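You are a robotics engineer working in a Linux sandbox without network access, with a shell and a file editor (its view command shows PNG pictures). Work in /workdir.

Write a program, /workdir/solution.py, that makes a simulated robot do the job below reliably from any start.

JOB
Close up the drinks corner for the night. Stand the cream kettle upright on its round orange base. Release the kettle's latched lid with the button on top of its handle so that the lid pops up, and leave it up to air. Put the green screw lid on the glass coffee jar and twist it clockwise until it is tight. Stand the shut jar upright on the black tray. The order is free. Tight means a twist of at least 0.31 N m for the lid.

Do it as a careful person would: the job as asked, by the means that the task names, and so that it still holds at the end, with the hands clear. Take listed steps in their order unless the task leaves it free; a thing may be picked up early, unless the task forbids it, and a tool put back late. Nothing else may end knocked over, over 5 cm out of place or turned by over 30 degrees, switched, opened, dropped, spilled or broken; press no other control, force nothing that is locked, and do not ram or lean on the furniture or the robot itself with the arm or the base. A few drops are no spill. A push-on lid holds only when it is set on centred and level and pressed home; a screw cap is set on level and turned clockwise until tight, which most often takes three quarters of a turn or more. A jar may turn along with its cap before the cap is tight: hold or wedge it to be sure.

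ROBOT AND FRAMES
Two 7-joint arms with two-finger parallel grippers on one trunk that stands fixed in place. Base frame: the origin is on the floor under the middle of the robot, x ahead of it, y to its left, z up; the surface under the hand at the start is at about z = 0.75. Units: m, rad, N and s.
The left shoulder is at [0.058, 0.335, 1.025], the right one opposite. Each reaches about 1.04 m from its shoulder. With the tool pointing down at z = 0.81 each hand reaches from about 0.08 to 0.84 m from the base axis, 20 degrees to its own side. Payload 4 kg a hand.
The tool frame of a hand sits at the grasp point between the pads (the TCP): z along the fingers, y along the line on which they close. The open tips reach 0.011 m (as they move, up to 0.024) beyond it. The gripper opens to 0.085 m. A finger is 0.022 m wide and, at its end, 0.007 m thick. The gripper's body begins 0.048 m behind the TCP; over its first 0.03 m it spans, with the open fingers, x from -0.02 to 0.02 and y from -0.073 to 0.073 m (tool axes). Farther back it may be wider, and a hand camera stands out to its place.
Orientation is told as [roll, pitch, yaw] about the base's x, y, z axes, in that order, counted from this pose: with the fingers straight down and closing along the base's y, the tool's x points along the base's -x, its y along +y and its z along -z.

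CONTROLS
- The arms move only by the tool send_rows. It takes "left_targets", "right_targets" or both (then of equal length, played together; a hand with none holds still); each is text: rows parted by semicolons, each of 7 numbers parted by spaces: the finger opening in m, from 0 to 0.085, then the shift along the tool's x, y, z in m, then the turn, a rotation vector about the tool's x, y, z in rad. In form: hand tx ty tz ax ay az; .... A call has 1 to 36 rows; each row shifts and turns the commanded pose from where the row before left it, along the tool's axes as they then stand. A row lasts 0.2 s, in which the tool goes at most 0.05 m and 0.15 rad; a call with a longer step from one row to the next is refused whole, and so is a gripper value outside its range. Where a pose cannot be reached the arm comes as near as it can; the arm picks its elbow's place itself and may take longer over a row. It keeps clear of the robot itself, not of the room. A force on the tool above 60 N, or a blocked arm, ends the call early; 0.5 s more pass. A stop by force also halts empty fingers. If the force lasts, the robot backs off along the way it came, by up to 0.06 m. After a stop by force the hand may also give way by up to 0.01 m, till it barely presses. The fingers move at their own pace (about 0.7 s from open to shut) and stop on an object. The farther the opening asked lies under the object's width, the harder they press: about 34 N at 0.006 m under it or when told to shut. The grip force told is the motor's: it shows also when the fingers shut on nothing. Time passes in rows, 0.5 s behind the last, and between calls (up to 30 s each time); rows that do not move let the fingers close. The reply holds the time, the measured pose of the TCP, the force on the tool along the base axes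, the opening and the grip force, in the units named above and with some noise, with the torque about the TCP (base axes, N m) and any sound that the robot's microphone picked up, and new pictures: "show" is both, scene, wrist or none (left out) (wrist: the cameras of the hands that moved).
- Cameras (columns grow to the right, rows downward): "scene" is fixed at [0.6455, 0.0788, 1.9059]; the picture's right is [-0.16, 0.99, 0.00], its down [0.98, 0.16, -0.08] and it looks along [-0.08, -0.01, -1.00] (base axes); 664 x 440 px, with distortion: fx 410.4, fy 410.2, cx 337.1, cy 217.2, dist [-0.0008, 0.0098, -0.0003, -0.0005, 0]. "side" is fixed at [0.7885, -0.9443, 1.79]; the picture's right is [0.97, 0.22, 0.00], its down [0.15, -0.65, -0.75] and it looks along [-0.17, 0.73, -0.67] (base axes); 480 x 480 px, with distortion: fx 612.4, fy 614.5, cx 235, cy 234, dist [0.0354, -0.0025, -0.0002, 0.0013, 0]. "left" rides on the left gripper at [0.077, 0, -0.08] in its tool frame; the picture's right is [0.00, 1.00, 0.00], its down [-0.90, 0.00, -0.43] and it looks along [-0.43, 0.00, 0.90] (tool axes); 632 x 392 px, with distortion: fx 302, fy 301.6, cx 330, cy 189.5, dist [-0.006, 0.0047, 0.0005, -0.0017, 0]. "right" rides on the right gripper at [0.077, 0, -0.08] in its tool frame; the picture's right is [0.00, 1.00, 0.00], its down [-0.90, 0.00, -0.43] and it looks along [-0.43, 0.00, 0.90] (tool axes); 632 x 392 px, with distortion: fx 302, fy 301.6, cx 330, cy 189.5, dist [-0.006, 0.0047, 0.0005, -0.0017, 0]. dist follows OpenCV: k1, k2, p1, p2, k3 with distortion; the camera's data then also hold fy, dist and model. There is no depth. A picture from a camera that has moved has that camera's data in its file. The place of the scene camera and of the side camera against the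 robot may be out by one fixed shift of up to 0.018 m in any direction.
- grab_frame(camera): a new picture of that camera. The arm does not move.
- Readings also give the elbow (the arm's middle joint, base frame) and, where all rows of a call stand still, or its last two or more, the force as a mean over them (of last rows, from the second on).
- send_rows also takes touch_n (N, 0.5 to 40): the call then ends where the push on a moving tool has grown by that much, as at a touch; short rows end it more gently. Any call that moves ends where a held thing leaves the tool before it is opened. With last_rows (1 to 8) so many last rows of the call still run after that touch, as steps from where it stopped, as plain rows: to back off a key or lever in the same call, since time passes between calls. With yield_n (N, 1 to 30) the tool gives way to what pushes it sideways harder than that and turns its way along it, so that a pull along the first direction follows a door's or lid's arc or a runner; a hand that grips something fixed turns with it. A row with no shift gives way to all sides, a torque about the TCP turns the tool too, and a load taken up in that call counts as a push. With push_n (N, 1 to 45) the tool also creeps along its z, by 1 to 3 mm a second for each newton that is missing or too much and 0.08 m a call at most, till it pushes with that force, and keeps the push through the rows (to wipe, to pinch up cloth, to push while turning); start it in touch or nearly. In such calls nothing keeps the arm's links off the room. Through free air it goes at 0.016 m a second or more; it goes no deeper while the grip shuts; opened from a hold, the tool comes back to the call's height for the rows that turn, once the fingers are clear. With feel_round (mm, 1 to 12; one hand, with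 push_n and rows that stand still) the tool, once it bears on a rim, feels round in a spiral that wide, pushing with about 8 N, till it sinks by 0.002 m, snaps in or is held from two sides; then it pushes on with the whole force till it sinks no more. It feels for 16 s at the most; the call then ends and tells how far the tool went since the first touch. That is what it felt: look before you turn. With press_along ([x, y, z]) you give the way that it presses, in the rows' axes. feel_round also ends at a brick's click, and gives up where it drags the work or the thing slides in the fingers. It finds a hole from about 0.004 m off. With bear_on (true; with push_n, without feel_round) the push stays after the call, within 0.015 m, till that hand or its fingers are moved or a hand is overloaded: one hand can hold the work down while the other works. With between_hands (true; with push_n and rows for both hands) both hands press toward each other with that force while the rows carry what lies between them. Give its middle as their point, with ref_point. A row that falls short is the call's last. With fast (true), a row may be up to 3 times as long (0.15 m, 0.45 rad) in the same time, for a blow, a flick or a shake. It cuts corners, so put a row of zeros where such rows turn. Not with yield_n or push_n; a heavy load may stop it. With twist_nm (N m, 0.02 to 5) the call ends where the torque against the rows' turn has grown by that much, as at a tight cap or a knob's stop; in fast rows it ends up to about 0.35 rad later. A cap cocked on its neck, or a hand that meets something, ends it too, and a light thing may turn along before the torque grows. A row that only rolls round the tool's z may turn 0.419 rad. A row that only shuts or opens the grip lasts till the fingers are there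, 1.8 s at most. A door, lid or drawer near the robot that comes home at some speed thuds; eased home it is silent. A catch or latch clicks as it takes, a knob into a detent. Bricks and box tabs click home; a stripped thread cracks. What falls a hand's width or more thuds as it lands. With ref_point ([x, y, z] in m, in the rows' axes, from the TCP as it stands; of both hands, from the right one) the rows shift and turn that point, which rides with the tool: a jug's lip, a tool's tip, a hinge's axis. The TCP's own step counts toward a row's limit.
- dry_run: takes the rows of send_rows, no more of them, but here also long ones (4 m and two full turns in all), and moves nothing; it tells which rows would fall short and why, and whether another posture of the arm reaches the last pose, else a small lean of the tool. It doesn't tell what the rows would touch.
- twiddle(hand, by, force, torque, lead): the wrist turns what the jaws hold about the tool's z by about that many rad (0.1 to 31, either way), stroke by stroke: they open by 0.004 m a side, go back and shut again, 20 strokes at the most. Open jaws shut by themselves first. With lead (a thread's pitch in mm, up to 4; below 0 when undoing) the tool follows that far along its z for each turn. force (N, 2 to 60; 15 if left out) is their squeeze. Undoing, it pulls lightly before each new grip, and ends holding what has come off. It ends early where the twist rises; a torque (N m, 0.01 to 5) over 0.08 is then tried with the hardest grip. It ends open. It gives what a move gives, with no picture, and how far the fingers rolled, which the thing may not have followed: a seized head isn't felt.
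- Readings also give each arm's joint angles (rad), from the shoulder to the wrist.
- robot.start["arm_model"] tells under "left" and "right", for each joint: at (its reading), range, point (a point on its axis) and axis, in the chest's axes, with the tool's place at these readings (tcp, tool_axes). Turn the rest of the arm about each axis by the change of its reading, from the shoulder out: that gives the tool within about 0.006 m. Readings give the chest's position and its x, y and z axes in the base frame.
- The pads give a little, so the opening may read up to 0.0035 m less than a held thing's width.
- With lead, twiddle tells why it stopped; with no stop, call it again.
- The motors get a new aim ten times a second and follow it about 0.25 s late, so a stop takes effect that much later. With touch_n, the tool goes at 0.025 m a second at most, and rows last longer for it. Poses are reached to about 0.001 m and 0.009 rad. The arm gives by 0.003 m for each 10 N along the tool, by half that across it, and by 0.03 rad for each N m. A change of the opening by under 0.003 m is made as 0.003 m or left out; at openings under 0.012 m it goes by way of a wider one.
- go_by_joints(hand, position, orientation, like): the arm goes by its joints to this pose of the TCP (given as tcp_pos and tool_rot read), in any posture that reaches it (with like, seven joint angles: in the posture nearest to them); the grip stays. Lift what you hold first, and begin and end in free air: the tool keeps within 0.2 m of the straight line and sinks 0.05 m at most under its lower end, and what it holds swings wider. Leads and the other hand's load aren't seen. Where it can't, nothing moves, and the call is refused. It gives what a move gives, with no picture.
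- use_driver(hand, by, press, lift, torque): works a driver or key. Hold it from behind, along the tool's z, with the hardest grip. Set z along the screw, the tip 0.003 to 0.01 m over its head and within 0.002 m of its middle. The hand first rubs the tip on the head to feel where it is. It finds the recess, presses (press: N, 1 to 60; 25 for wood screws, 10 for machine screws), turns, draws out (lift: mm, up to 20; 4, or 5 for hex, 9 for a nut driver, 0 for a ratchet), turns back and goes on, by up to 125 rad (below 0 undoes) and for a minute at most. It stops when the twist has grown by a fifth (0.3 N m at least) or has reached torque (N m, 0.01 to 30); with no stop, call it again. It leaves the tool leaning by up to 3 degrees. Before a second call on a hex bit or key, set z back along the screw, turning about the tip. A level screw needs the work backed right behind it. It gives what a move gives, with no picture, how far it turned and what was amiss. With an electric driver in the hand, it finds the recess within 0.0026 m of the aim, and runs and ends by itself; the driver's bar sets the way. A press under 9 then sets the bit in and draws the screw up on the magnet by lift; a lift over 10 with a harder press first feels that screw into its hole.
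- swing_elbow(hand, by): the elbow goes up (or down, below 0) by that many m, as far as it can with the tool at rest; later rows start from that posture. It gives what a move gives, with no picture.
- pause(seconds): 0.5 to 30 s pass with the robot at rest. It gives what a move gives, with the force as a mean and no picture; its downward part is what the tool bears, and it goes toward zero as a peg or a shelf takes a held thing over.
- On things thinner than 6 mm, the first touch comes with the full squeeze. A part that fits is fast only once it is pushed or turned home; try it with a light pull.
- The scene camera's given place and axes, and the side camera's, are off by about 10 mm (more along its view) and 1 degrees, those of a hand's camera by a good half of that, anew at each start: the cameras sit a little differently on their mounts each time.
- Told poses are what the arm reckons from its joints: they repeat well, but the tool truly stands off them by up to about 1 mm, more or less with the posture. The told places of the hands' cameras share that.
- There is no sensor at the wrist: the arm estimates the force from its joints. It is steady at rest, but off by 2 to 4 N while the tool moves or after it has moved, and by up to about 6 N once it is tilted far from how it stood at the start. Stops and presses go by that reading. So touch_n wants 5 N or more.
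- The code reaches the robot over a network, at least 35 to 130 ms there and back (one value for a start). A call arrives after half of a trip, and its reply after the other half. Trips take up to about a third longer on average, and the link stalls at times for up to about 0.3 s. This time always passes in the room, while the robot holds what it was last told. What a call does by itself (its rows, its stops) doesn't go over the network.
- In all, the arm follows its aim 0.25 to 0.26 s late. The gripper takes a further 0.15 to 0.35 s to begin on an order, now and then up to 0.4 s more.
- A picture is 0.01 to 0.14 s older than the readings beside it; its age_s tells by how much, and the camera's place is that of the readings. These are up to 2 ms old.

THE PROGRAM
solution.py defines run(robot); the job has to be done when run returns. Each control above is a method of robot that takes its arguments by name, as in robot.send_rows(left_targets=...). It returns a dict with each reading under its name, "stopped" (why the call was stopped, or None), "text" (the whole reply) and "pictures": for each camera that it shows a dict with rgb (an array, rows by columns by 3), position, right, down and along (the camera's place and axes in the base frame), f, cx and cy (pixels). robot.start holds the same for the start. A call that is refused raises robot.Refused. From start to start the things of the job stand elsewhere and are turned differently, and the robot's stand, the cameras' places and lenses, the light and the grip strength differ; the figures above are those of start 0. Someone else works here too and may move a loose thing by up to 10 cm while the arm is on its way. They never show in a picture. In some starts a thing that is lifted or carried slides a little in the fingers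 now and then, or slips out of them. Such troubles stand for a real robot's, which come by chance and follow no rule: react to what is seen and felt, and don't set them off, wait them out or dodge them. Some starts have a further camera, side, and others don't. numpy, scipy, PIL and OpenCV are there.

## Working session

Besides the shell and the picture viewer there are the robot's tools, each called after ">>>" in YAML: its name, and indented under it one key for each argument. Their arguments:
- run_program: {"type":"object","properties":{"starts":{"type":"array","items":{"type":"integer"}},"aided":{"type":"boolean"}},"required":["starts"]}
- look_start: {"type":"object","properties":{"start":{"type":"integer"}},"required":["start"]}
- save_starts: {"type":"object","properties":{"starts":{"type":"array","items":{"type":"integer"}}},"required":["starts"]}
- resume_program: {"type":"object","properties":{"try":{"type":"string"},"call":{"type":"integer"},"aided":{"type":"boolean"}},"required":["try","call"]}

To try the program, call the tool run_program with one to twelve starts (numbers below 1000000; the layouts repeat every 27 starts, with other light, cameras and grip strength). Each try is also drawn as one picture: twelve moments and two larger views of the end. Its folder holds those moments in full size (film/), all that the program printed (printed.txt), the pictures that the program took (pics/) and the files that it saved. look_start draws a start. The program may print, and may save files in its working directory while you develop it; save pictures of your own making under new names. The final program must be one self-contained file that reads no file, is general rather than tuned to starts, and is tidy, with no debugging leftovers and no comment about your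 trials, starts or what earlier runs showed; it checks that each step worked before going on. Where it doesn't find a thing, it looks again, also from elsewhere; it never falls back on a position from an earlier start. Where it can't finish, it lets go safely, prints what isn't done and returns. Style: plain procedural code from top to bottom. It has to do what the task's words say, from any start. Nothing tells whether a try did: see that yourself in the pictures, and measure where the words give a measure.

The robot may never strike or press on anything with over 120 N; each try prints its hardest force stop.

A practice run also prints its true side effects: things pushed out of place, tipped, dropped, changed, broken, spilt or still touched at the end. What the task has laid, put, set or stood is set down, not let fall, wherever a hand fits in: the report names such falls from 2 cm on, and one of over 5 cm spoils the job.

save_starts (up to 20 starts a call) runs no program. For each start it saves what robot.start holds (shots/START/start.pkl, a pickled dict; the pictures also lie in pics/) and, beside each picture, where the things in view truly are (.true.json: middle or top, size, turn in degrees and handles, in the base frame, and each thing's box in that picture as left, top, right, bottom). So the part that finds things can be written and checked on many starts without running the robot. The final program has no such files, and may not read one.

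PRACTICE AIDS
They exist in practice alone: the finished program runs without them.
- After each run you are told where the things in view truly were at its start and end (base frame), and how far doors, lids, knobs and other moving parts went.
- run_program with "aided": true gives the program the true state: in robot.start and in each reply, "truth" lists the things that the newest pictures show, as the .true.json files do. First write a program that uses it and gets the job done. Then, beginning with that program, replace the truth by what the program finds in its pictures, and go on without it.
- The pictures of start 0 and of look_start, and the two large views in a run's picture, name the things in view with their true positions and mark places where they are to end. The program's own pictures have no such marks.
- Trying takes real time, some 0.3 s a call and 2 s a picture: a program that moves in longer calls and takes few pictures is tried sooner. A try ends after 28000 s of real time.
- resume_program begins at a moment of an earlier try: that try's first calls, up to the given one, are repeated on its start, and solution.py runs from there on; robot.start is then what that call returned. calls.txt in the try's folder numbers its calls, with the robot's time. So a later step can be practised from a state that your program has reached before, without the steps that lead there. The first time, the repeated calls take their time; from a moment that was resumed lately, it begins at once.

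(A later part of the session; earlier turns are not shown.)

```bash
cd /workdir; cat > summ.py <<'E'
import json,glob,pickle
for s in range(40):
    T={}
    for f in glob.glob(f'shots/{s}/pics/*.true.json'):
        for t in json.load(open(f))['things']: T.setdefault(t['name'],t)
    st=pickle.load(open(f'shots/{s}/start.pkl','rb'))
    print('==',s,list(st['pictures']),st['left_tcp_pos'],st['right_tcp_pos'],st['chest position'],st['pictures']['scene']['position'])
    for n,t in T.items():
        print('   ',n,t.get('centre',t.get('top')),t.get('size'),t.get('yaw'),t.get('foot_top_z'),t.get('handles'),t.get('pivot',''))
E
python3 summ.py | head -300
```

```text
== 0 ['scene', 'right', 'left', 'side'] [0.3831, 0.2539, 1.1423] [0.4462, -0.1119, 1.1248] [-0.0, -0.0001, 1.0246] [0.6455 0.0788 1.9059]
    electric kettle [0.74, 0.123, 0.824] [0.172, 0.124, 0.147] -90.0 [0.75, 0.897] [[0.74, 0.045, 0.838]] 
    kettle base [0.933, 0.252, 0.766] [0.124, 0.124] -9.0 None None 
    kettle lid [0.74, 0.14, 0.896] None None None [[0.734, 0.145, 0.901]] [0.74, 0.079, 0.898]
    coffee jar [0.383, 0.208, 0.804] [0.065, 0.065, 0.108] 120.0 [0.75, 0.858] None 
    tea tray [0.479, -0.115, 0.755] [0.31, 0.212] 96.0 None None 
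    desk light switch rocker [0.23, 0.484, 1.143] None None None [[0.23, 0.485, 1.123]] [0.23, 0.486, 1.143]
    leather tray [0.479, -0.115, 0.761] [0.322, 0.224, 0.022] 96.0 [0.75, 0.771] None 
    lid [0.52, 0.2, 0.763] [0.053, 0.053, 0.026] -90.0 [0.75, 0.776] None 
    kettle lid button [0.74, 0.067, 0.898] None None None [[0.74, 0.067, 0.9]] 
== 1 ['scene', 'right', 'left', 'side'] [0.3451, 0.304, 1.1935] [0.3728, -0.048, 1.1468] [-0.0, -0.0, 1.0248] [ 0.0428 -0.0138  1.4785]
    electric kettle [0.69, 0.123, 0.824] [0.172, 0.124, 0.147] -90.0 [0.75, 0.897] [[0.69, 0.045, 0.838]] 
    kettle base [0.887, 0.247, 0.766] [0.124, 0.124] -88.0 None None 
    kettle lid [0.69, 0.14, 0.896] None None None [[0.684, 0.145, 0.901]] [0.69, 0.079, 0.898]
    coffee jar [0.415, 0.286, 0.804] [0.065, 0.065, 0.108] -80.0 [0.75, 0.858] None 
    tea tray [0.423, -0.069, 0.755] [0.31, 0.212] 63.0 None None 
    desk light switch rocker [0.18, 0.485, 1.143] None None None [[0.18, 0.485, 1.123]] [0.18, 0.486, 1.143]
    leather tray [0.423, -0.069, 0.761] [0.322, 0.224, 0.022] 63.0 [0.75, 0.771] None 
    kettle lid button [0.69, 0.067, 0.898] None None None [[0.69, 0.067, 0.9]] 
== 2 ['scene', 'right', 'left', 'side'] [0.3596, 0.2864, 1.1441] [0.4459, -0.1124, 1.0727] [0.0001, 0.0003, 1.0248] [0.9414 0.0164 1.8213]
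    electric kettle [0.755, 0.231, 0.824] [0.172, 0.124, 0.147] 158.0 [0.75, 0.897] [[0.682, 0.26, 0.838]] 
    kettle base [0.967, 0.241, 0.766] [0.124, 0.124] 126.0 None None 
    kettle lid [0.77, 0.225, 0.896] None None None [[0.777, 0.229, 0.901]] [0.713, 0.248, 0.898]
    coffee jar [0.521, 0.105, 0.804] [0.065, 0.065, 0.108] 112.0 [0.75, 0.858] None 
    tea tray [0.53, -0.129, 0.755] [0.31, 0.212] -93.0 None None 
    desk light switch rocker [0.18, 0.534, 1.143] None None None [[0.18, 0.535, 1.123]] [0.18, 0.536, 1.143]
    leather tray [0.53, -0.129, 0.761] [0.322, 0.224, 0.022] -93.0 [0.75, 0.771] None 
    lid [0.47, 0.25, 0.763] [0.053, 0.053, 0.026] -90.0 [0.75, 0.776] None 
    kettle lid button [0.703, 0.252, 0.898] None None None [[0.703, 0.252, 0.9]] 
== 3 ['scene', 'right', 'left', 'side'] [0.409, 0.2103, 1.093] [0.4361, -0.1458, 1.0725] [-0.0002, 0.0, 1.0249] [0.3897 0.1173 1.8815]
    electric kettle [0.63, 0.089, 0.824] [0.172, 0.124, 0.147] 0.0 [0.75, 0.897] [[0.708, 0.089, 0.838]] 
    kettle base [0.873, 0.234, 0.766] [0.124, 0.124] -147.0 None None 
    kettle lid [0.613, 0.089, 0.896] None None None [[0.608, 0.083, 0.901]] [0.674, 0.089, 0.898]
    coffee jar [0.358, 0.048, 0.804] [0.065, 0.065, 0.108] 59.0 [0.75, 0.858] None 
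    tea tray [0.479, -0.198, 0.755] [0.31, 0.212] -8.0 None None 
    leather tray [0.479, -0.198, 0.761] [0.322, 0.224, 0.022] -8.0 [0.75, 0.771] None 
    lid [0.47, 0.2, 0.763] [0.053, 0.053, 0.026] -90.0 [0.75, 0.776] None 
    kettle lid button [0.686, 0.089, 0.898] None None None [[0.686, 0.089, 0.9]] 
    mobile phone [0.663, 0.329, 0.755] [0.076, 0.156, 0.01] -84.0 [0.75, 0.76] None 
    kettle switch [0.692, 0.089, 0.765] None None None [[0.703, 0.089, 0.769]] [0.667, 0.089, 0.765]
== 4 ['scene', 'right', 'left', 'side'] [0.4509, 0.3038, 1.1208] [0.4432, -0.1221, 1.13] [0.0, 0.0002, 1.0248] [ 0.8024 -0.098   2.2842]
    electric kettle [0.639, 0.148, 0.824] [0.172, 0.124, 0.147] 28.0 [0.75, 0.897] [[0.708, 0.185, 0.838]] 
    kettle base [0.912, 0.405, 0.766] [0.124, 0.124] -90.0 None None 
    kettle lid [0.624, 0.14, 0.896] None None None [[0.622, 0.132, 0.901]] [0.678, 0.169, 0.898]
    coffee jar [0.337, 0.051, 0.804] [0.065, 0.065, 0.108] -63.0 [0.75, 0.858] None 
    tea tray [0.502, -0.185, 0.755] [0.31, 0.212] -79.0 None None 
    desk light switch rocker [0.18, 0.484, 1.143] None None None [[0.18, 0.485, 1.123]] [0.18, 0.486, 1.143]
    kettle lid button [0.688, 0.174, 0.898] None None None [[0.688, 0.174, 0.9]] 
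    lid [0.47, 0.2, 0.763] [0.053, 0.053, 0.026] -90.0 [0.75, 0.776] None 
    leather tray [0.502, -0.185, 0.761] [0.322, 0.224, 0.022] -79.0 [0.75, 0.771] None 
    mobile phone [0.663, 0.329, 0.755] [0.076, 0.156, 0.01] -84.0 [0.75, 0.76] None 
    kettle switch [0.693, 0.177, 0.765] None None None [[0.703, 0.182, 0.769]] [0.672, 0.165, 0.765]
== 5 ['scene', 'right', 'left', 'side'] [0.3734, 0.2679, 1.133] [0.3654, -0.0915, 1.185] [-0.0, -0.0, 1.0249] [0.6196 0.0779 1.9645]
    electric kettle [0.632, 0.135, 0.824] [0.172, 0.124, 0.147] 25.0 [0.75, 0.897] [[0.703, 0.168, 0.838]] 
    kettle base [0.912, 0.405, 0.766] [0.124, 0.124] -90.0 None None 
    kettle lid [0.617, 0.128, 0.896] None None None [[0.615, 0.12, 0.901]] [0.672, 0.153, 0.898]
    coffee jar [0.347, 0.163, 0.804] [0.065, 0.065, 0.108] -169.0 [0.75, 0.858] None 
    tea tray [0.444, -0.178, 0.755] [0.31, 0.212] -57.0 None None 
    desk light switch rocker [0.18, 0.484, 1.143] None None None [[0.18, 0.485, 1.123]] [0.18, 0.486, 1.143]
    lid [0.47, 0.2, 0.763] [0.053, 0.053, 0.026] -90.0 [0.75, 0.776] None 
    kettle lid button [0.683, 0.158, 0.898] None None None [[0.683, 0.158, 0.9]] 
    leather tray [0.444, -0.178, 0.761] [0.322, 0.224, 0.022] -57.0 [0.75, 0.771] None 
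== 6 ['scene', 'right', 'left', 'side'] [0.3818, 0.3861, 1.1997] [0.3757, -0.0225, 1.1219] [-0.0002, -0.0002, 1.0246] [0.7808 0.1987 1.9023]
    electric kettle [0.704, 0.175, 0.824] [0.172, 0.124, 0.147] -175.0 [0.75, 0.897] [[0.625, 0.168, 0.838]] 
    kettle base [0.862, 0.405, 0.766] [0.124, 0.124] -90.0 None None 
    kettle lid [0.72, 0.177, 0.896] None None None [[0.724, 0.183, 0.901]] [0.659, 0.171, 0.898]
    coffee jar [0.347, 0.238, 0.804] [0.065, 0.065, 0.108] 87.0 [0.75, 0.858] None 
    tea tray [0.504, -0.191, 0.755] [0.31, 0.212] -73.0 None None 
    desk light switch rocker [0.13, 0.484, 1.143] None None None [[0.13, 0.485, 1.123]] [0.13, 0.486, 1.143]
    kettle lid button [0.648, 0.17, 0.898] None None None [[0.648, 0.17, 0.9]] 
    lid [0.42, 0.2, 0.763] [0.053, 0.053, 0.026] -90.0 [0.75, 0.776] None 
    leather tray [0.504, -0.191, 0.761] [0.322, 0.224, 0.022] -73.0 [0.75, 0.771] None 
== 7 ['scene', 'right', 'left', 'side'] [0.5034, 0.4013, 1.1076] [0.3753, -0.0243, 1.0939] [-0.0001, 0.0001, 1.0249] [0.7813 0.3038 1.868 ]
    electric kettle [0.632, 0.165, 0.824] [0.172, 0.124, 0.147] 173.0 [0.75, 0.897] [[0.554, 0.175, 0.838]] 
    kettle base [0.862, 0.405, 0.766] [0.124, 0.124] -90.0 None None 
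    kettle lid [0.648, 0.163, 0.896] None None None [[0.654, 0.168, 0.901]] [0.588, 0.171, 0.898]
    coffee jar [0.341, 0.309, 0.804] [0.065, 0.065, 0.108] -46.0 [0.75, 0.858] None 
    tea tray [0.343, -0.15, 0.755] [0.31, 0.212] -89.0 None None 
    kettle lid button [0.576, 0.172, 0.898] None None None [[0.576, 0.172, 0.9]] 
    leather tray [0.343, -0.15, 0.761] [0.322, 0.224, 0.022] -89.0 [0.75, 0.771] None 
    mobile phone [0.613, 0.329, 0.755] [0.076, 0.156, 0.01] -84.0 [0.75, 0.76] None 
    desk light switch rocker [0.13, 0.484, 1.143] None None None [[0.13, 0.485, 1.123]] [0.13, 0.486, 1.143]
    lid [0.42, 0.2, 0.763] [0.053, 0.053, 0.026] -90.0 [0.75, 0.776] None 
    earbud case lid [0.732, 0.396, 0.77] None None None [[0.711, 0.387, 0.768]] [0.754, 0.406, 0.764]
    kettle switch [0.57, 0.173, 0.765] None None None [[0.559, 0.174, 0.769]] [0.594, 0.17, 0.765]
    earbud case [0.732, 0.396, 0.757] [0.062, 0.046, 0.014] -66.0 [0.75, 0.764] None 
    lipstick [0.775, 0.403, 0.755] [0.074, 0.015, 0.011] -74.0 [0.75, 0.761] None 
== 8 ['scene', 'right', 'left', 'side'] [0.3775, 0.2627, 1.1387] [0.3756, -0.021, 1.1291] [0.0001, 0.0, 1.0246] [0.0463 0.004  1.482 ]
    electric kettle [0.646, 0.144, 0.824] [0.172, 0.124, 0.147] -26.0 [0.75, 0.897] [[0.716, 0.109, 0.838]] 
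    kettle base [0.912, 0.405, 0.766] [0.124, 0.124] -90.0 None None 
    kettle lid [0.631, 0.151, 0.896] None None None [[0.624, 0.148, 0.901]] [0.686, 0.124, 0.898]
    coffee jar [0.514, 0.292, 0.804] [0.065, 0.065, 0.108] -108.0 [0.75, 0.858] None 
    tea tray [0.477, -0.117, 0.755] [0.31, 0.212] -9.0 None None 
    desk light switch rocker [0.18, 0.484, 1.143] None None None [[0.18, 0.485, 1.123]] [0.18, 0.486, 1.143]
    lid [0.47, 0.2, 0.763] [0.053, 0.053, 0.026] -90.0 [0.75, 0.776] None 
    leather tray [0.477, -0.117, 0.761] [0.322, 0.224, 0.022] -9.0 [0.75, 0.771] None 
    kettle lid button [0.696, 0.119, 0.898] None None None [[0.696, 0.119, 0.9]] 
== 9 ['scene', 'right', 'left', 'side'] [0.3779, 0.262, 1.144] [0.4521, -0.0885, 1.1144] [-0.0, 0.0001, 1.0248] [ 0.6426 -0.0584  1.9025]
    electric kettle [0.678, 0.141, 0.824] [0.172, 0.124, 0.147] 81.0 [0.75, 0.897] [[0.69, 0.219, 0.838]] 
    kettle base [0.934, 0.216, 0.766] [0.124, 0.124] -31.0 None None 
    kettle lid [0.675, 0.125, 0.896] None None None [[0.68, 0.119, 0.901]] [0.685, 0.185, 0.898]
    coffee jar [0.4, 0.107, 0.804] [0.065, 0.065, 0.108] 12.0 [0.75, 0.858] None 
    tea tray [0.443, -0.202, 0.755] [0.31, 0.212] -175.0 None None 
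    leather tray [0.443, -0.202, 0.761] [0.322, 0.224, 0.022] -175.0 [0.75, 0.771] None 
    lid [0.47, 0.2, 0.763] [0.053, 0.053, 0.026] -90.0 [0.75, 0.776] None 
    kettle lid button [0.687, 0.196, 0.898] None None None [[0.687, 0.196, 0.9]] 
== 10 ['scene', 'right', 'left', 'side'] [0.3873, 0.2474, 1.1785] [0.452, -0.0849, 1.0933] [0.0001, 0.0001, 1.0249] [0.6288 0.123  1.8916]
    electric kettle [0.682, 0.165, 0.824] [0.172, 0.124, 0.147] -69.0 [0.75, 0.897] [[0.71, 0.092, 0.838]] 
    kettle base [0.926, 0.226, 0.766] [0.124, 0.124] 44.0 None None 
    kettle lid [0.676, 0.181, 0.896] None None None [[0.669, 0.183, 0.901]] [0.698, 0.124, 0.898]
    coffee jar [0.388, -0.053, 0.804] [0.065, 0.065, 0.108] -159.0 [0.75, 0.858] None 
    tea tray [0.63, -0.095, 0.755] [0.31, 0.212] -3.0 None None 
    desk light switch rocker [0.23, 0.484, 1.143] None None None [[0.23, 0.485, 1.123]] [0.23, 0.486, 1.143]
    kettle lid button [0.702, 0.113, 0.898] None None None [[0.702, 0.113, 0.9]] 
    leather tray [0.63, -0.095, 0.761] [0.322, 0.224, 0.022] -3.0 [0.75, 0.771] None 
    lid [0.52, 0.2, 0.763] [0.053, 0.053, 0.026] -90.0 [0.75, 0.776] None 
== 11 ['scene', 'right', 'left', 'side'] [0.4397, 0.3182, 1.1194] [0.3759, -0.0141, 1.0727] [-0.0, -0.0002, 1.0247] [ 0.029  -0.1072  2.2172]
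    electric kettle [0.581, 0.15, 0.824] [0.172, 0.124, 0.147] 179.0 [0.75, 0.897] [[0.503, 0.152, 0.838]] 
    kettle base [0.862, 0.455, 0.766] [0.124, 0.124] -90.0 None None 
    kettle lid [0.598, 0.15, 0.896] None None None [[0.603, 0.156, 0.901]] [0.537, 0.152, 0.898]
    coffee jar [0.288, 0.083, 0.804] [0.065, 0.065, 0.108] 12.0 [0.75, 0.858] None 
    tea tray [0.497, -0.187, 0.755] [0.31, 0.212] -178.0 None None 
    kettle lid button [0.526, 0.152, 0.898] None None None [[0.526, 0.152, 0.9]] 
    lid [0.42, 0.25, 0.763] [0.053, 0.053, 0.026] -90.0 [0.75, 0.776] None 
    kettle switch [0.52, 0.152, 0.765] None None None [[0.508, 0.152, 0.769]] [0.544, 0.151, 0.765]
    desk light switch rocker [0.13, 0.535, 1.143] None None None [[0.13, 0.535, 1.123]] [0.13, 0.536, 1.143]
    leather tray [0.497, -0.187, 0.761] [0.322, 0.224, 0.022] -178.0 [0.75, 0.771] None 
    mobile phone [0.613, 0.379, 0.755] [0.076, 0.156, 0.01] -84.0 [0.75, 0.76] None 
== 12 ['scene', 'right', 'left', 'side'] [0.3619, 0.284, 1.1868] [0.3691, -0.0743, 1.1604] [0.0002, -0.0, 1.0248] [0.605  0.1072 1.8847]
    electric kettle [0.723, 0.115, 0.824] [0.172, 0.124, 0.147] -86.0 [0.75, 0.897] [[0.729, 0.037, 0.838]] 
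    kettle base [0.923, 0.268, 0.766] [0.124, 0.124] 1.0 None None 
    kettle lid [0.722, 0.132, 0.896] None None None [[0.716, 0.136, 0.901]] [0.726, 0.071, 0.898]
    coffee jar [0.682, 0.266, 0.804] [0.065, 0.065, 0.108] -83.0 [0.75, 0.858] None 
    tea tray [0.438, -0.13, 0.755] [0.31, 0.212] -92.0 None None 
    desk light switch rocker [0.23, 0.534, 1.143] None None None [[0.23, 0.535, 1.123]] [0.23, 0.536, 1.143]
    leather tray [0.438, -0.13, 0.761] [0.322, 0.224, 0.022] -92.0 [0.75, 0.771] None 
    lid [0.52, 0.25, 0.763] [0.053, 0.053, 0.026] -90.0 [0.75, 0.776] None 
== 13 ['scene', 'right', 'left', 'side'] [0.3624, 0.2827, 1.1932] [0.3719, -0.0559, 1.1297] [-0.0, 0.0001, 1.0248] [0.5887 0.0811 1.9337]
    electric kettle [0.647, 0.227, 0.824] [0.172, 0.124, 0.147] 170.0 [0.75, 0.897] [[0.57, 0.241, 0.838]] 
    kettle base [0.862, 0.455, 0.766] [0.124, 0.124] -90.0 None None 
    kettle lid [0.663, 0.224, 0.896] None None None [[0.669, 0.229, 0.901]] [0.603, 0.235, 0.898]
    coffee jar [0.302, 0.086, 0.804] [0.065, 0.065, 0.108] -40.0 [0.75, 0.858] None 
    tea tray [0.456, -0.11, 0.755] [0.31, 0.212] 1.0 None None 
    desk light switch rocker [0.13, 0.534, 1.143] None None None [[0.13, 0.535, 1.123]] [0.13, 0.536, 1.143]
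    kettle lid button [0.592, 0.237, 0.898] None None None [[0.592, 0.237, 0.9]] 
    leather tray [0.456, -0.11, 0.761] [0.322, 0.224, 0.022] 1.0 [0.75, 0.771] None 
    lid [0.42, 0.25, 0.763] [0.053, 0.053, 0.026] -90.0 [0.75, 0.776] None 
== 14 ['scene', 'right', 'left', 'side'] [0.3488, 0.2996, 1.1868] [0.4545, -0.0678, 1.1127] [-0.0, 0.0001, 1.0248] [0.5662 0.1388 1.895 ]
    electric kettle [0.69, 0.173, 0.824] [0.172, 0.124, 0.147] -90.0 [0.75, 0.897] [[0.69, 0.095, 0.838]] 
    kettle base [0.912, 0.455, 0.766] [0.124, 0.124] -90.0 None None 
    kettle lid [0.69, 0.19, 0.896] None None None [[0.684, 0.195, 0.901]] [0.69, 0.129, 0.898]
    coffee jar [0.553, 0.273, 0.804] [0.065, 0.065, 0.108] -157.0 [0.75, 0.858] None 
    tea tray [0.611, -0.116, 0.755] [0.31, 0.212] 94.0 None None 
    desk light switch rocker [0.18, 0.534, 1.143] None None None [[0.18, 0.535, 1.123]] [0.18, 0.536, 1.143]
    kettle lid button [0.69, 0.117, 0.898] None None None [[0.69, 0.117, 0.9]] 
    leather tray [0.611, -0.116, 0.761] [0.322, 0.224, 0.022] 94.0 [0.75, 0.771] None 
    lid [0.47, 0.25, 0.763] [0.053, 0.053, 0.026] -90.0 [0.75, 0.776] None 
== 15 ['scene', 'right', 'left', 'side'] [0.3854, 0.2514, 1.1591] [0.4393, -0.1357, 1.1071] [-0.0, -0.0, 1.0247] [0.5319 0.1799 1.9221]
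    electric kettle [0.69, 0.123, 0.824] [0.172, 0.124, 0.147] -90.0 [0.75, 0.897] [[0.69, 0.045, 0.838]] 
    kettle base [0.912, 0.405, 0.766] [0.124, 0.124] -90.0 None None 
    kettle lid [0.69, 0.14, 0.896] None None None [[0.684, 0.145, 0.901]] [0.69, 0.079, 0.898]
    coffee jar [0.565, 0.063, 0.804] [0.065, 0.065, 0.108] -61.0 [0.75, 0.858] None 
    tea tray [0.472, -0.237, 0.755] [0.31, 0.212] 9.0 None None 
    desk light switch rocker [0.18, 0.484, 1.143] None None None [[0.18, 0.485, 1.123]] [0.18, 0.486, 1.143]
    leather tray [0.472, -0.237, 0.761] [0.322, 0.224, 0.022] 9.0 [0.75, 0.771] None 
    kettle lid button [0.69, 0.067, 0.898] None None None [[0.69, 0.067, 0.9]] 
    lid [0.47, 0.2, 0.763] [0.053, 0.053, 0.026] -90.0 [0.75, 0.776] None 
== 16 ['scene', 'right', 'left', 'side'] [0.3717, 0.2706, 1.1734] [0.3735, -0.0423, 1.0935] [-0.0, 0.0, 1.0249] [ 0.4588 -0.0786  1.9084]
    electric kettle [0.664, 0.163, 0.824] [0.172, 0.124, 0.147] 101.0 [0.75, 0.897] [[0.648, 0.24, 0.838]] 
    kettle base [0.919, 0.24, 0.766] [0.124, 0.124] -169.0 None None 
    kettle lid [0.667, 0.147, 0.896] None None None [[0.674, 0.143, 0.901]] [0.655, 0.207, 0.898]
    coffee jar [0.333, 0.231, 0.804] [0.065, 0.065, 0.108] -1.0 [0.75, 0.858] None 
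    tea tray [0.555, -0.128, 0.755] [0.31, 0.212] 176.0 None None 
    desk light switch rocker [0.18, 0.485, 1.143] None None None [[0.18, 0.485, 1.123]] [0.18, 0.486, 1.143]
    leather tray [0.555, -0.128, 0.761] [0.322, 0.224, 0.022] 176.0 [0.75, 0.771] None 
    kettle lid button [0.653, 0.218, 0.898] None None None [[0.653, 0.218, 0.9]] 
    lid [0.47, 0.2, 0.763] [0.053, 0.053, 0.026] -90.0 [0.75, 0.776] None 
== 17 ['scene', 'right', 'left', 'side'] [0.3892, 0.2438, 1.141] [0.3668, -0.0811, 1.1332] [0.0001, -0.0001, 1.0247] [0.66   0.0219 1.9039]
    electric kettle [0.599, 0.168, 0.824] [0.172, 0.124, 0.147] 80.0 [0.75, 0.897] [[0.613, 0.245, 0.838]] 
    kettle base [0.844, 0.181, 0.766] [0.124, 0.124] -79.0 None None 
    kettle lid [0.596, 0.152, 0.896] None None None [[0.601, 0.146, 0.901]] [0.607, 0.212, 0.898]
    coffee jar [0.292, 0.178, 0.804] [0.065, 0.065, 0.108] 124.0 [0.75, 0.858] None 
    tea tray [0.356, -0.292, 0.755] [0.31, 0.212] 96.0 None None 
    kettle lid button [0.609, 0.223, 0.898] None None None [[0.609, 0.223, 0.9]] 
    desk light switch rocker [0.13, 0.484, 1.143] None None None [[0.13, 0.485, 1.123]] [0.13, 0.486, 1.143]
    lid [0.42, 0.2, 0.763] [0.053, 0.053, 0.026] -90.0 [0.75, 0.776] None 
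    leather tray [0.356, -0.292, 0.761] [0.322, 0.224, 0.022] 96.0 [0.75, 0.771] None 
    kettle switch [0.61, 0.229, 0.765] None None None [[0.612, 0.241, 0.769]] [0.605, 0.205, 0.765]
== 18 ['scene', 'right', 'left', 'side'] [0.3496, 0.2991, 1.177] [0.3731, -0.0479, 1.0723] [-0.0001, 0.0001, 1.025] [0.5384 0.214  1.9196]
    electric kettle [0.66, 0.182, 0.824] [0.172, 0.124, 0.147] -162.0 [0.75, 0.897] [[0.586, 0.158, 0.838]] 
    kettle base [0.912, 0.405, 0.766] [0.124, 0.124] -90.0 None None 
    kettle lid [0.676, 0.187, 0.896] None None None [[0.679, 0.194, 0.901]] [0.618, 0.168, 0.898]
    coffee jar [0.379, 0.244, 0.804] [0.065, 0.065, 0.108] -172.0 [0.75, 0.858] None 
    tea tray [0.426, -0.125, 0.755] [0.31, 0.212] -174.0 None None 
    desk light switch rocker [0.18, 0.484, 1.143] None None None [[0.18, 0.485, 1.123]] [0.18, 0.486, 1.143]
    leather tray [0.426, -0.125, 0.761] [0.322, 0.224, 0.022] -174.0 [0.75, 0.771] None 
    kettle lid button [0.607, 0.165, 0.898] None None None [[0.607, 0.165, 0.9]] 
    lid [0.47, 0.2, 0.763] [0.053, 0.053, 0.026] -90.0 [0.75, 0.776] None 
    kettle switch [0.601, 0.163, 0.765] None None None [[0.59, 0.159, 0.769]] [0.625, 0.17, 0.765]
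== 19 ['scene', 'right', 'left', 'side'] [0.4229, 0.3412, 1.1211] [0.3733, -0.045, 1.1479] [-0.0, -0.0, 1.0249] [ 0.816  -0.044   1.8971]
    electric kettle [0.679, 0.152, 0.824] [0.172, 0.124, 0.147] -97.0 [0.75, 0.897] [[0.669, 0.074, 0.838]] 
    kettle base [0.912, 0.405, 0.766] [0.124, 0.124] -90.0 None None 
    kettle lid [0.681, 0.168, 0.896] None None None [[0.676, 0.174, 0.901]] [0.674, 0.107, 0.898]
    coffee jar [0.547, 0.108, 0.804] [0.065, 0.065, 0.108] 106.0 [0.75, 0.858] None 
    tea tray [0.512, -0.196, 0.755] [0.31, 0.212] 98.0 None None 
    desk light switch rocker [0.18, 0.485, 1.143] None None None [[0.18, 0.485, 1.123]] [0.18, 0.486, 1.143]
    lid [0.47, 0.2, 0.763] [0.053, 0.053, 0.026] -90.0 [0.75, 0.776] None 
    kettle lid button [0.672, 0.096, 0.898] None None None [[0.672, 0.096, 0.9]] 
    mobile phone [0.663, 0.329, 0.755] [0.076, 0.156, 0.01] -84.0 [0.75, 0.76] None 
    leather tray [0.512, -0.196, 0.761] [0.322, 0.224, 0.022] 98.0 [0.75, 0.771] None 
== 20 ['scene', 'right', 'left', 'side'] [0.3251, 0.1883, 1.2014] [0.4555, -0.0634, 1.1579] [-0.0001, 0.0001, 1.0248] [0.6273 0.3344 1.9267]
    electric kettle [0.865, 0.197, 0.824] [0.172, 0.124, 0.147] -177.0 [0.75, 0.897] [[0.786, 0.193, 0.838]] 
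    kettle base [0.912, 0.405, 0.766] [0.124, 0.124] -90.0 None None 
    kettle lid [0.881, 0.198, 0.896] None None None [[0.886, 0.204, 0.901]] [0.82, 0.195, 0.898]
    coffee jar [0.336, 0.034, 0.804] [0.065, 0.065, 0.108] -44.0 [0.75, 0.858] None 
    tea tray [0.454, -0.204, 0.755] [0.31, 0.212] 24.0 None None 
    desk light switch rocker [0.18, 0.484, 1.143] None None None [[0.18, 0.485, 1.123]] [0.18, 0.486, 1.143]
    leather tray [0.454, -0.204, 0.761] [0.322, 0.224, 0.022] 24.0 [0.75, 0.771] None 
== 21 ['scene', 'right', 'left', 'side'] [0.4779, 0.4059, 1.1122] [0.376, -0.0098, 1.1013] [0.0001, -0.0, 1.0248] [0.6328 0.0252 1.9998]
    electric kettle [0.661, 0.173, 0.824] [0.172, 0.124, 0.147] 67.0 [0.75, 0.897] [[0.692, 0.245, 0.838]] 
    kettle base [0.912, 0.455, 0.766] [0.124, 0.124] -90.0 None None 
    kettle lid [0.655, 0.158, 0.896] None None None [[0.659, 0.151, 0.901]] [0.679, 0.214, 0.898]
    coffee jar [0.361, 0.202, 0.804] [0.065, 0.065, 0.108] 127.0 [0.75, 0.858] None 
    tea tray [0.432, -0.257, 0.755] [0.31, 0.212] 102.0 None None 
    desk light switch rocker [0.18, 0.534, 1.143] None None None [[0.18, 0.535, 1.123]] [0.18, 0.536, 1.143]
    kettle lid button [0.683, 0.225, 0.898] None None None [[0.683, 0.225, 0.9]] 
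    lid [0.47, 0.25, 0.763] [0.053, 0.053, 0.026] -90.0 [0.75, 0.776] None 
    mobile phone [0.663, 0.379, 0.755] [0.076, 0.156, 0.01] -84.0 [0.75, 0.76] None 
    leather tray [0.432, -0.257, 0.761] [0.322, 0.224, 0.022] 102.0 [0.75, 0.771] None 
    kettle switch [0.685, 0.23, 0.765] None None None [[0.69, 0.241, 0.769]] [0.676, 0.208, 0.765]
== 22 ['scene', 'right', 'left', 'side'] [0.4316, 0.3313, 1.0995] [0.4446, -0.1149, 1.119] [-0.0002, -0.0, 1.0249] [0.7229 0.1114 1.8263]
    electric kettle [0.616, 0.166, 0.824] [0.172, 0.124, 0.147] -89.0 [0.75, 0.897] [[0.618, 0.088, 0.838]] 
    kettle base [0.81, 0.229, 0.766] [0.124, 0.124] 130.0 None None 
    kettle lid [0.616, 0.183, 0.896] None None None [[0.61, 0.188, 0.901]] [0.617, 0.122, 0.898]
    coffee jar [0.389, 0.12, 0.804] [0.065, 0.065, 0.108] 74.0 [0.75, 0.858] None 
    tea tray [0.52, -0.202, 0.755] [0.31, 0.212] 5.0 None None 
    kettle lid button [0.618, 0.11, 0.898] None None None [[0.618, 0.11, 0.9]] 
    lid [0.42, 0.2, 0.763] [0.053, 0.053, 0.026] -90.0 [0.75, 0.776] None 
    leather tray [0.52, -0.202, 0.761] [0.322, 0.224, 0.022] 5.0 [0.75, 0.771] None 
    mobile phone [0.613, 0.329, 0.755] [0.076, 0.156, 0.01] -84.0 [0.75, 0.76] None 
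    kettle switch [0.618, 0.104, 0.765] None None None [[0.618, 0.093, 0.769]] [0.617, 0.129, 0.765]
== 23 ['scene', 'right', 'left', 'side'] [0.3456, 0.3033, 1.1719] [0.3737, -0.0418, 1.1351] [0.0, 0.0, 1.025] [0.8224 0.2489 1.8681]
    electric kettle [0.699, 0.178, 0.824] [0.172, 0.124, 0.147] 176.0 [0.75, 0.897] [[0.62, 0.183, 0.838]] 
    kettle base [0.862, 0.405, 0.766] [0.124, 0.124] -90.0 None None 
    kettle lid [0.715, 0.177, 0.896] None None None [[0.72, 0.183, 0.901]] [0.654, 0.181, 0.898]
    coffee jar [0.557, 0.065, 0.804] [0.065, 0.065, 0.108] 87.0 [0.75, 0.858] None 
    tea tray [0.347, -0.145, 0.755] [0.31, 0.212] -83.0 None None 
    desk light switch rocker [0.13, 0.485, 1.143] None None None [[0.13, 0.485, 1.123]] [0.13, 0.486, 1.143]
    leather tray [0.347, -0.145, 0.761] [0.322, 0.224, 0.022] -83.0 [0.75, 0.771] None 
    kettle lid button [0.643, 0.182, 0.898] None None None [[0.643, 0.182, 0.9]] 
    lid [0.42, 0.2, 0.763] [0.053, 0.053, 0.026] -90.0 [0.75, 0.776] None 
== 24 ['scene', 'right', 'left', 'side'] [0.369, 0.274, 1.1338] [0.364, -0.0965, 1.148] [-0.0, -0.0001, 1.0247] [ 0.6443 -0.0912  1.9097]
    electric kettle [0.651, 0.139, 0.824] [0.172, 0.124, 0.147] -86.0 [0.75, 0.897] [[0.657, 0.061, 0.838]] 
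    kettle base [0.975, 0.221, 0.766] [0.124, 0.124] 32.0 None None 
    kettle lid [0.65, 0.156, 0.896] None None None [[0.644, 0.16, 0.901]] [0.655, 0.095, 0.898]
    coffee jar [0.434, 0.097, 0.804] [0.065, 0.065, 0.108] -141.0 [0.75, 0.858] None 
    tea tray [0.483, -0.165, 0.755] [0.31, 0.212] -71.0 None None 
    desk light switch rocker [0.18, 0.484, 1.143] None None None [[0.18, 0.485, 1.123]] [0.18, 0.486, 1.143]
    lid [0.47, 0.2, 0.763] [0.053, 0.053, 0.026] -90.0 [0.75, 0.776] None 
    kettle lid button [0.656, 0.084, 0.898] None None None [[0.656, 0.084, 0.9]] 
    leather tray [0.483, -0.165, 0.761] [0.322, 0.224, 0.022] -71.0 [0.75, 0.771] None 
== 25 ['scene', 'right', 'left', 'side'] [0.3528, 0.2949, 1.1869] [0.3742, -0.0379, 1.0723] [0.0, 0.0, 1.0247] [0.7945 0.194  1.8093]
    electric kettle [0.74, 0.173, 0.824] [0.172, 0.124, 0.147] -90.0 [0.75, 0.897] [[0.74, 0.095, 0.838]] 
    kettle base [0.907, 0.256, 0.766] [0.124, 0.124] 82.0 None None 
    kettle lid [0.74, 0.19, 0.896] None None None [[0.734, 0.195, 0.901]] [0.74, 0.129, 0.898]
    coffee jar [0.621, 0.183, 0.804] [0.065, 0.065, 0.108] 26.0 [0.75, 0.858] None 
    tea tray [0.52, -0.095, 0.755] [0.31, 0.212] 80.0 None None 
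    desk light switch rocker [0.23, 0.535, 1.143] None None None [[0.23, 0.535, 1.123]] [0.23, 0.536, 1.143]
    leather tray [0.52, -0.095, 0.761] [0.322, 0.224, 0.022] 80.0 [0.75, 0.771] None 
    kettle lid button [0.74, 0.117, 0.898] None None None [[0.74, 0.117, 0.9]] 
    lid [0.52, 0.25, 0.763] [0.053, 0.053, 0.026] -90.0 [0.75, 0.776] None 
== 26 ['scene', 'right', 'left', 'side'] [0.4542, 0.2986, 1.1042] [0.4503, -0.0924, 1.1181] [-0.0001, -0.0002, 1.0249] [0.5628 0.2968 1.874 ]
    electric kettle [0.652, 0.145, 0.824] [0.172, 0.124, 0.147] 85.0 [0.75, 0.897] [[0.659, 0.224, 0.838]] 
    kettle base [0.918, 0.216, 0.766] [0.124, 0.124] 50.0 None None 
    kettle lid [0.651, 0.129, 0.896] None None None [[0.657, 0.123, 0.901]] [0.656, 0.19, 0.898]
    coffee jar [0.336, -0.01, 0.804] [0.065, 0.065, 0.108] -163.0 [0.75, 0.858] None 
    tea tray [0.471, -0.23, 0.755] [0.31, 0.212] 91.0 None None 
    kettle lid button [0.657, 0.201, 0.898] None None None [[0.657, 0.201, 0.9]] 
    desk light switch rocker [0.18, 0.484, 1.143] None None None [[0.18, 0.485, 1.123]] [0.18, 0.486, 1.143]
    lid [0.47, 0.2, 0.763] [0.053, 0.053, 0.026] -90.0 [0.75, 0.776] None 
    leather tray [0.471, -0.23, 0.761] [0.322, 0.224, 0.022] 91.0 [0.75, 0.771] None 
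    kettle switch [0.658, 0.207, 0.765] None None None [[0.659, 0.219, 0.769]] [0.656, 0.183, 0.765]
    mobile phone [0.663, 0.329, 0.755] [0.076, 0.156, 0.01] -84.0 [0.75, 0.76] None 
== 27 ['scene', 'right', 'left', 'side'] [0.4154, 0.35, 1.135] [0.3734, -0.0459, 1.0724] [-0.0001, -0.0001, 1.0246] [ 0.6257 -0.0526  1.9008]
    electric kettle [0.74, 0.123, 0.824] [0.172, 0.124, 0.147] -90.0 [0.75, 0.897] [[0.74, 0.045, 0.838]] 
    kettle base [0.933, 0.252, 0.766] [0.124, 0.124] -9.0 None None 
    kettle lid [0.74, 0.14, 0.896] None None None [[0.734, 0.145, 0.901]] [0.74, 0.079, 0.898]
    coffee jar [0.383, 0.208, 0.804] [0.065, 0.065, 0.108] 120.0 [0.75, 0.858] None 
    tea tray [0.479, -0.115, 0.755] [0.31, 0.212] 96.0 None None 
    desk light switch rocker [0.23, 0.484, 1.143] None None None [[0.23, 0.485, 1.123]] [0.23, 0.486, 1.143]
    leather tray [0.479, -0.115, 0.761] [0.322, 0.224, 0.022] 96.0 [0.75, 0.771] None 
    lid [0.52, 0.2, 0.763] [0.053, 0.053, 0.026] -90.0 [0.75, 0.776] None 
    kettle lid button [0.74, 0.067, 0.898] None None None [[0.74, 0.067, 0.9]] 
== 28 ['scene', 'right', 'left', 'side'] [0.3649, 0.2798, 1.1846] [0.3761, -0.0172, 1.0723] [0.0001, -0.0001, 1.0248] [0.0228 0.028  1.4611]
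    electric kettle [0.69, 0.123, 0.824] [0.172, 0.124, 0.147] -90.0 [0.75, 0.897] [[0.69, 0.045, 0.838]] 
    kettle base [0.887, 0.247, 0.766] [0.124, 0.124] -88.0 None None 
    kettle lid [0.69, 0.14, 0.896] None None None [[0.684, 0.145, 0.901]] [0.69, 0.079, 0.898]
    coffee jar [0.415, 0.286, 0.804] [0.065, 0.065, 0.108] -80.0 [0.75, 0.858] None 
    tea tray [0.423, -0.069, 0.755] [0.31, 0.212] 63.0 None None 
    desk light switch rocker [0.18, 0.485, 1.143] None None None [[0.18, 0.485, 1.123]] [0.18, 0.486, 1.143]
```

```bash
cd /workdir; mkdir -p tmp; cat > mont.py <<'E'
import pickle,cv2,numpy as np,sys
def mont(ims,cols):
    h=max(i.shape[0] for i in ims); w=max(i.shape[1] for i in ims)
    rows=(len(ims)+cols-1)//cols
    o=np.zeros((rows*h,cols*w,3),np.uint8)
    for k,i in enumerate(ims):
        o[k//cols*h:k//cols*h+i.shape[0],k%cols*w:k%cols*w+i.shape[1]]=i
    return o
if __name__=='__main__':
  for g in range(3):
    ims=[]
    for s in range(g*9,g*9+9):
        st=pickle.load(open(f'shots/{s}/start.pkl','rb'))
        im=st['pictures']['scene']['rgb'][:,:,::-1].copy()
        cv2.putText(im,str(s),(5,25),0,0.9,(0,255,255),2)
        ims.append(im)
    cv2.imwrite(f'tmp/m{g}.png',mont(ims,3))
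E
python3 mont.py
```

```text
(no output)
```

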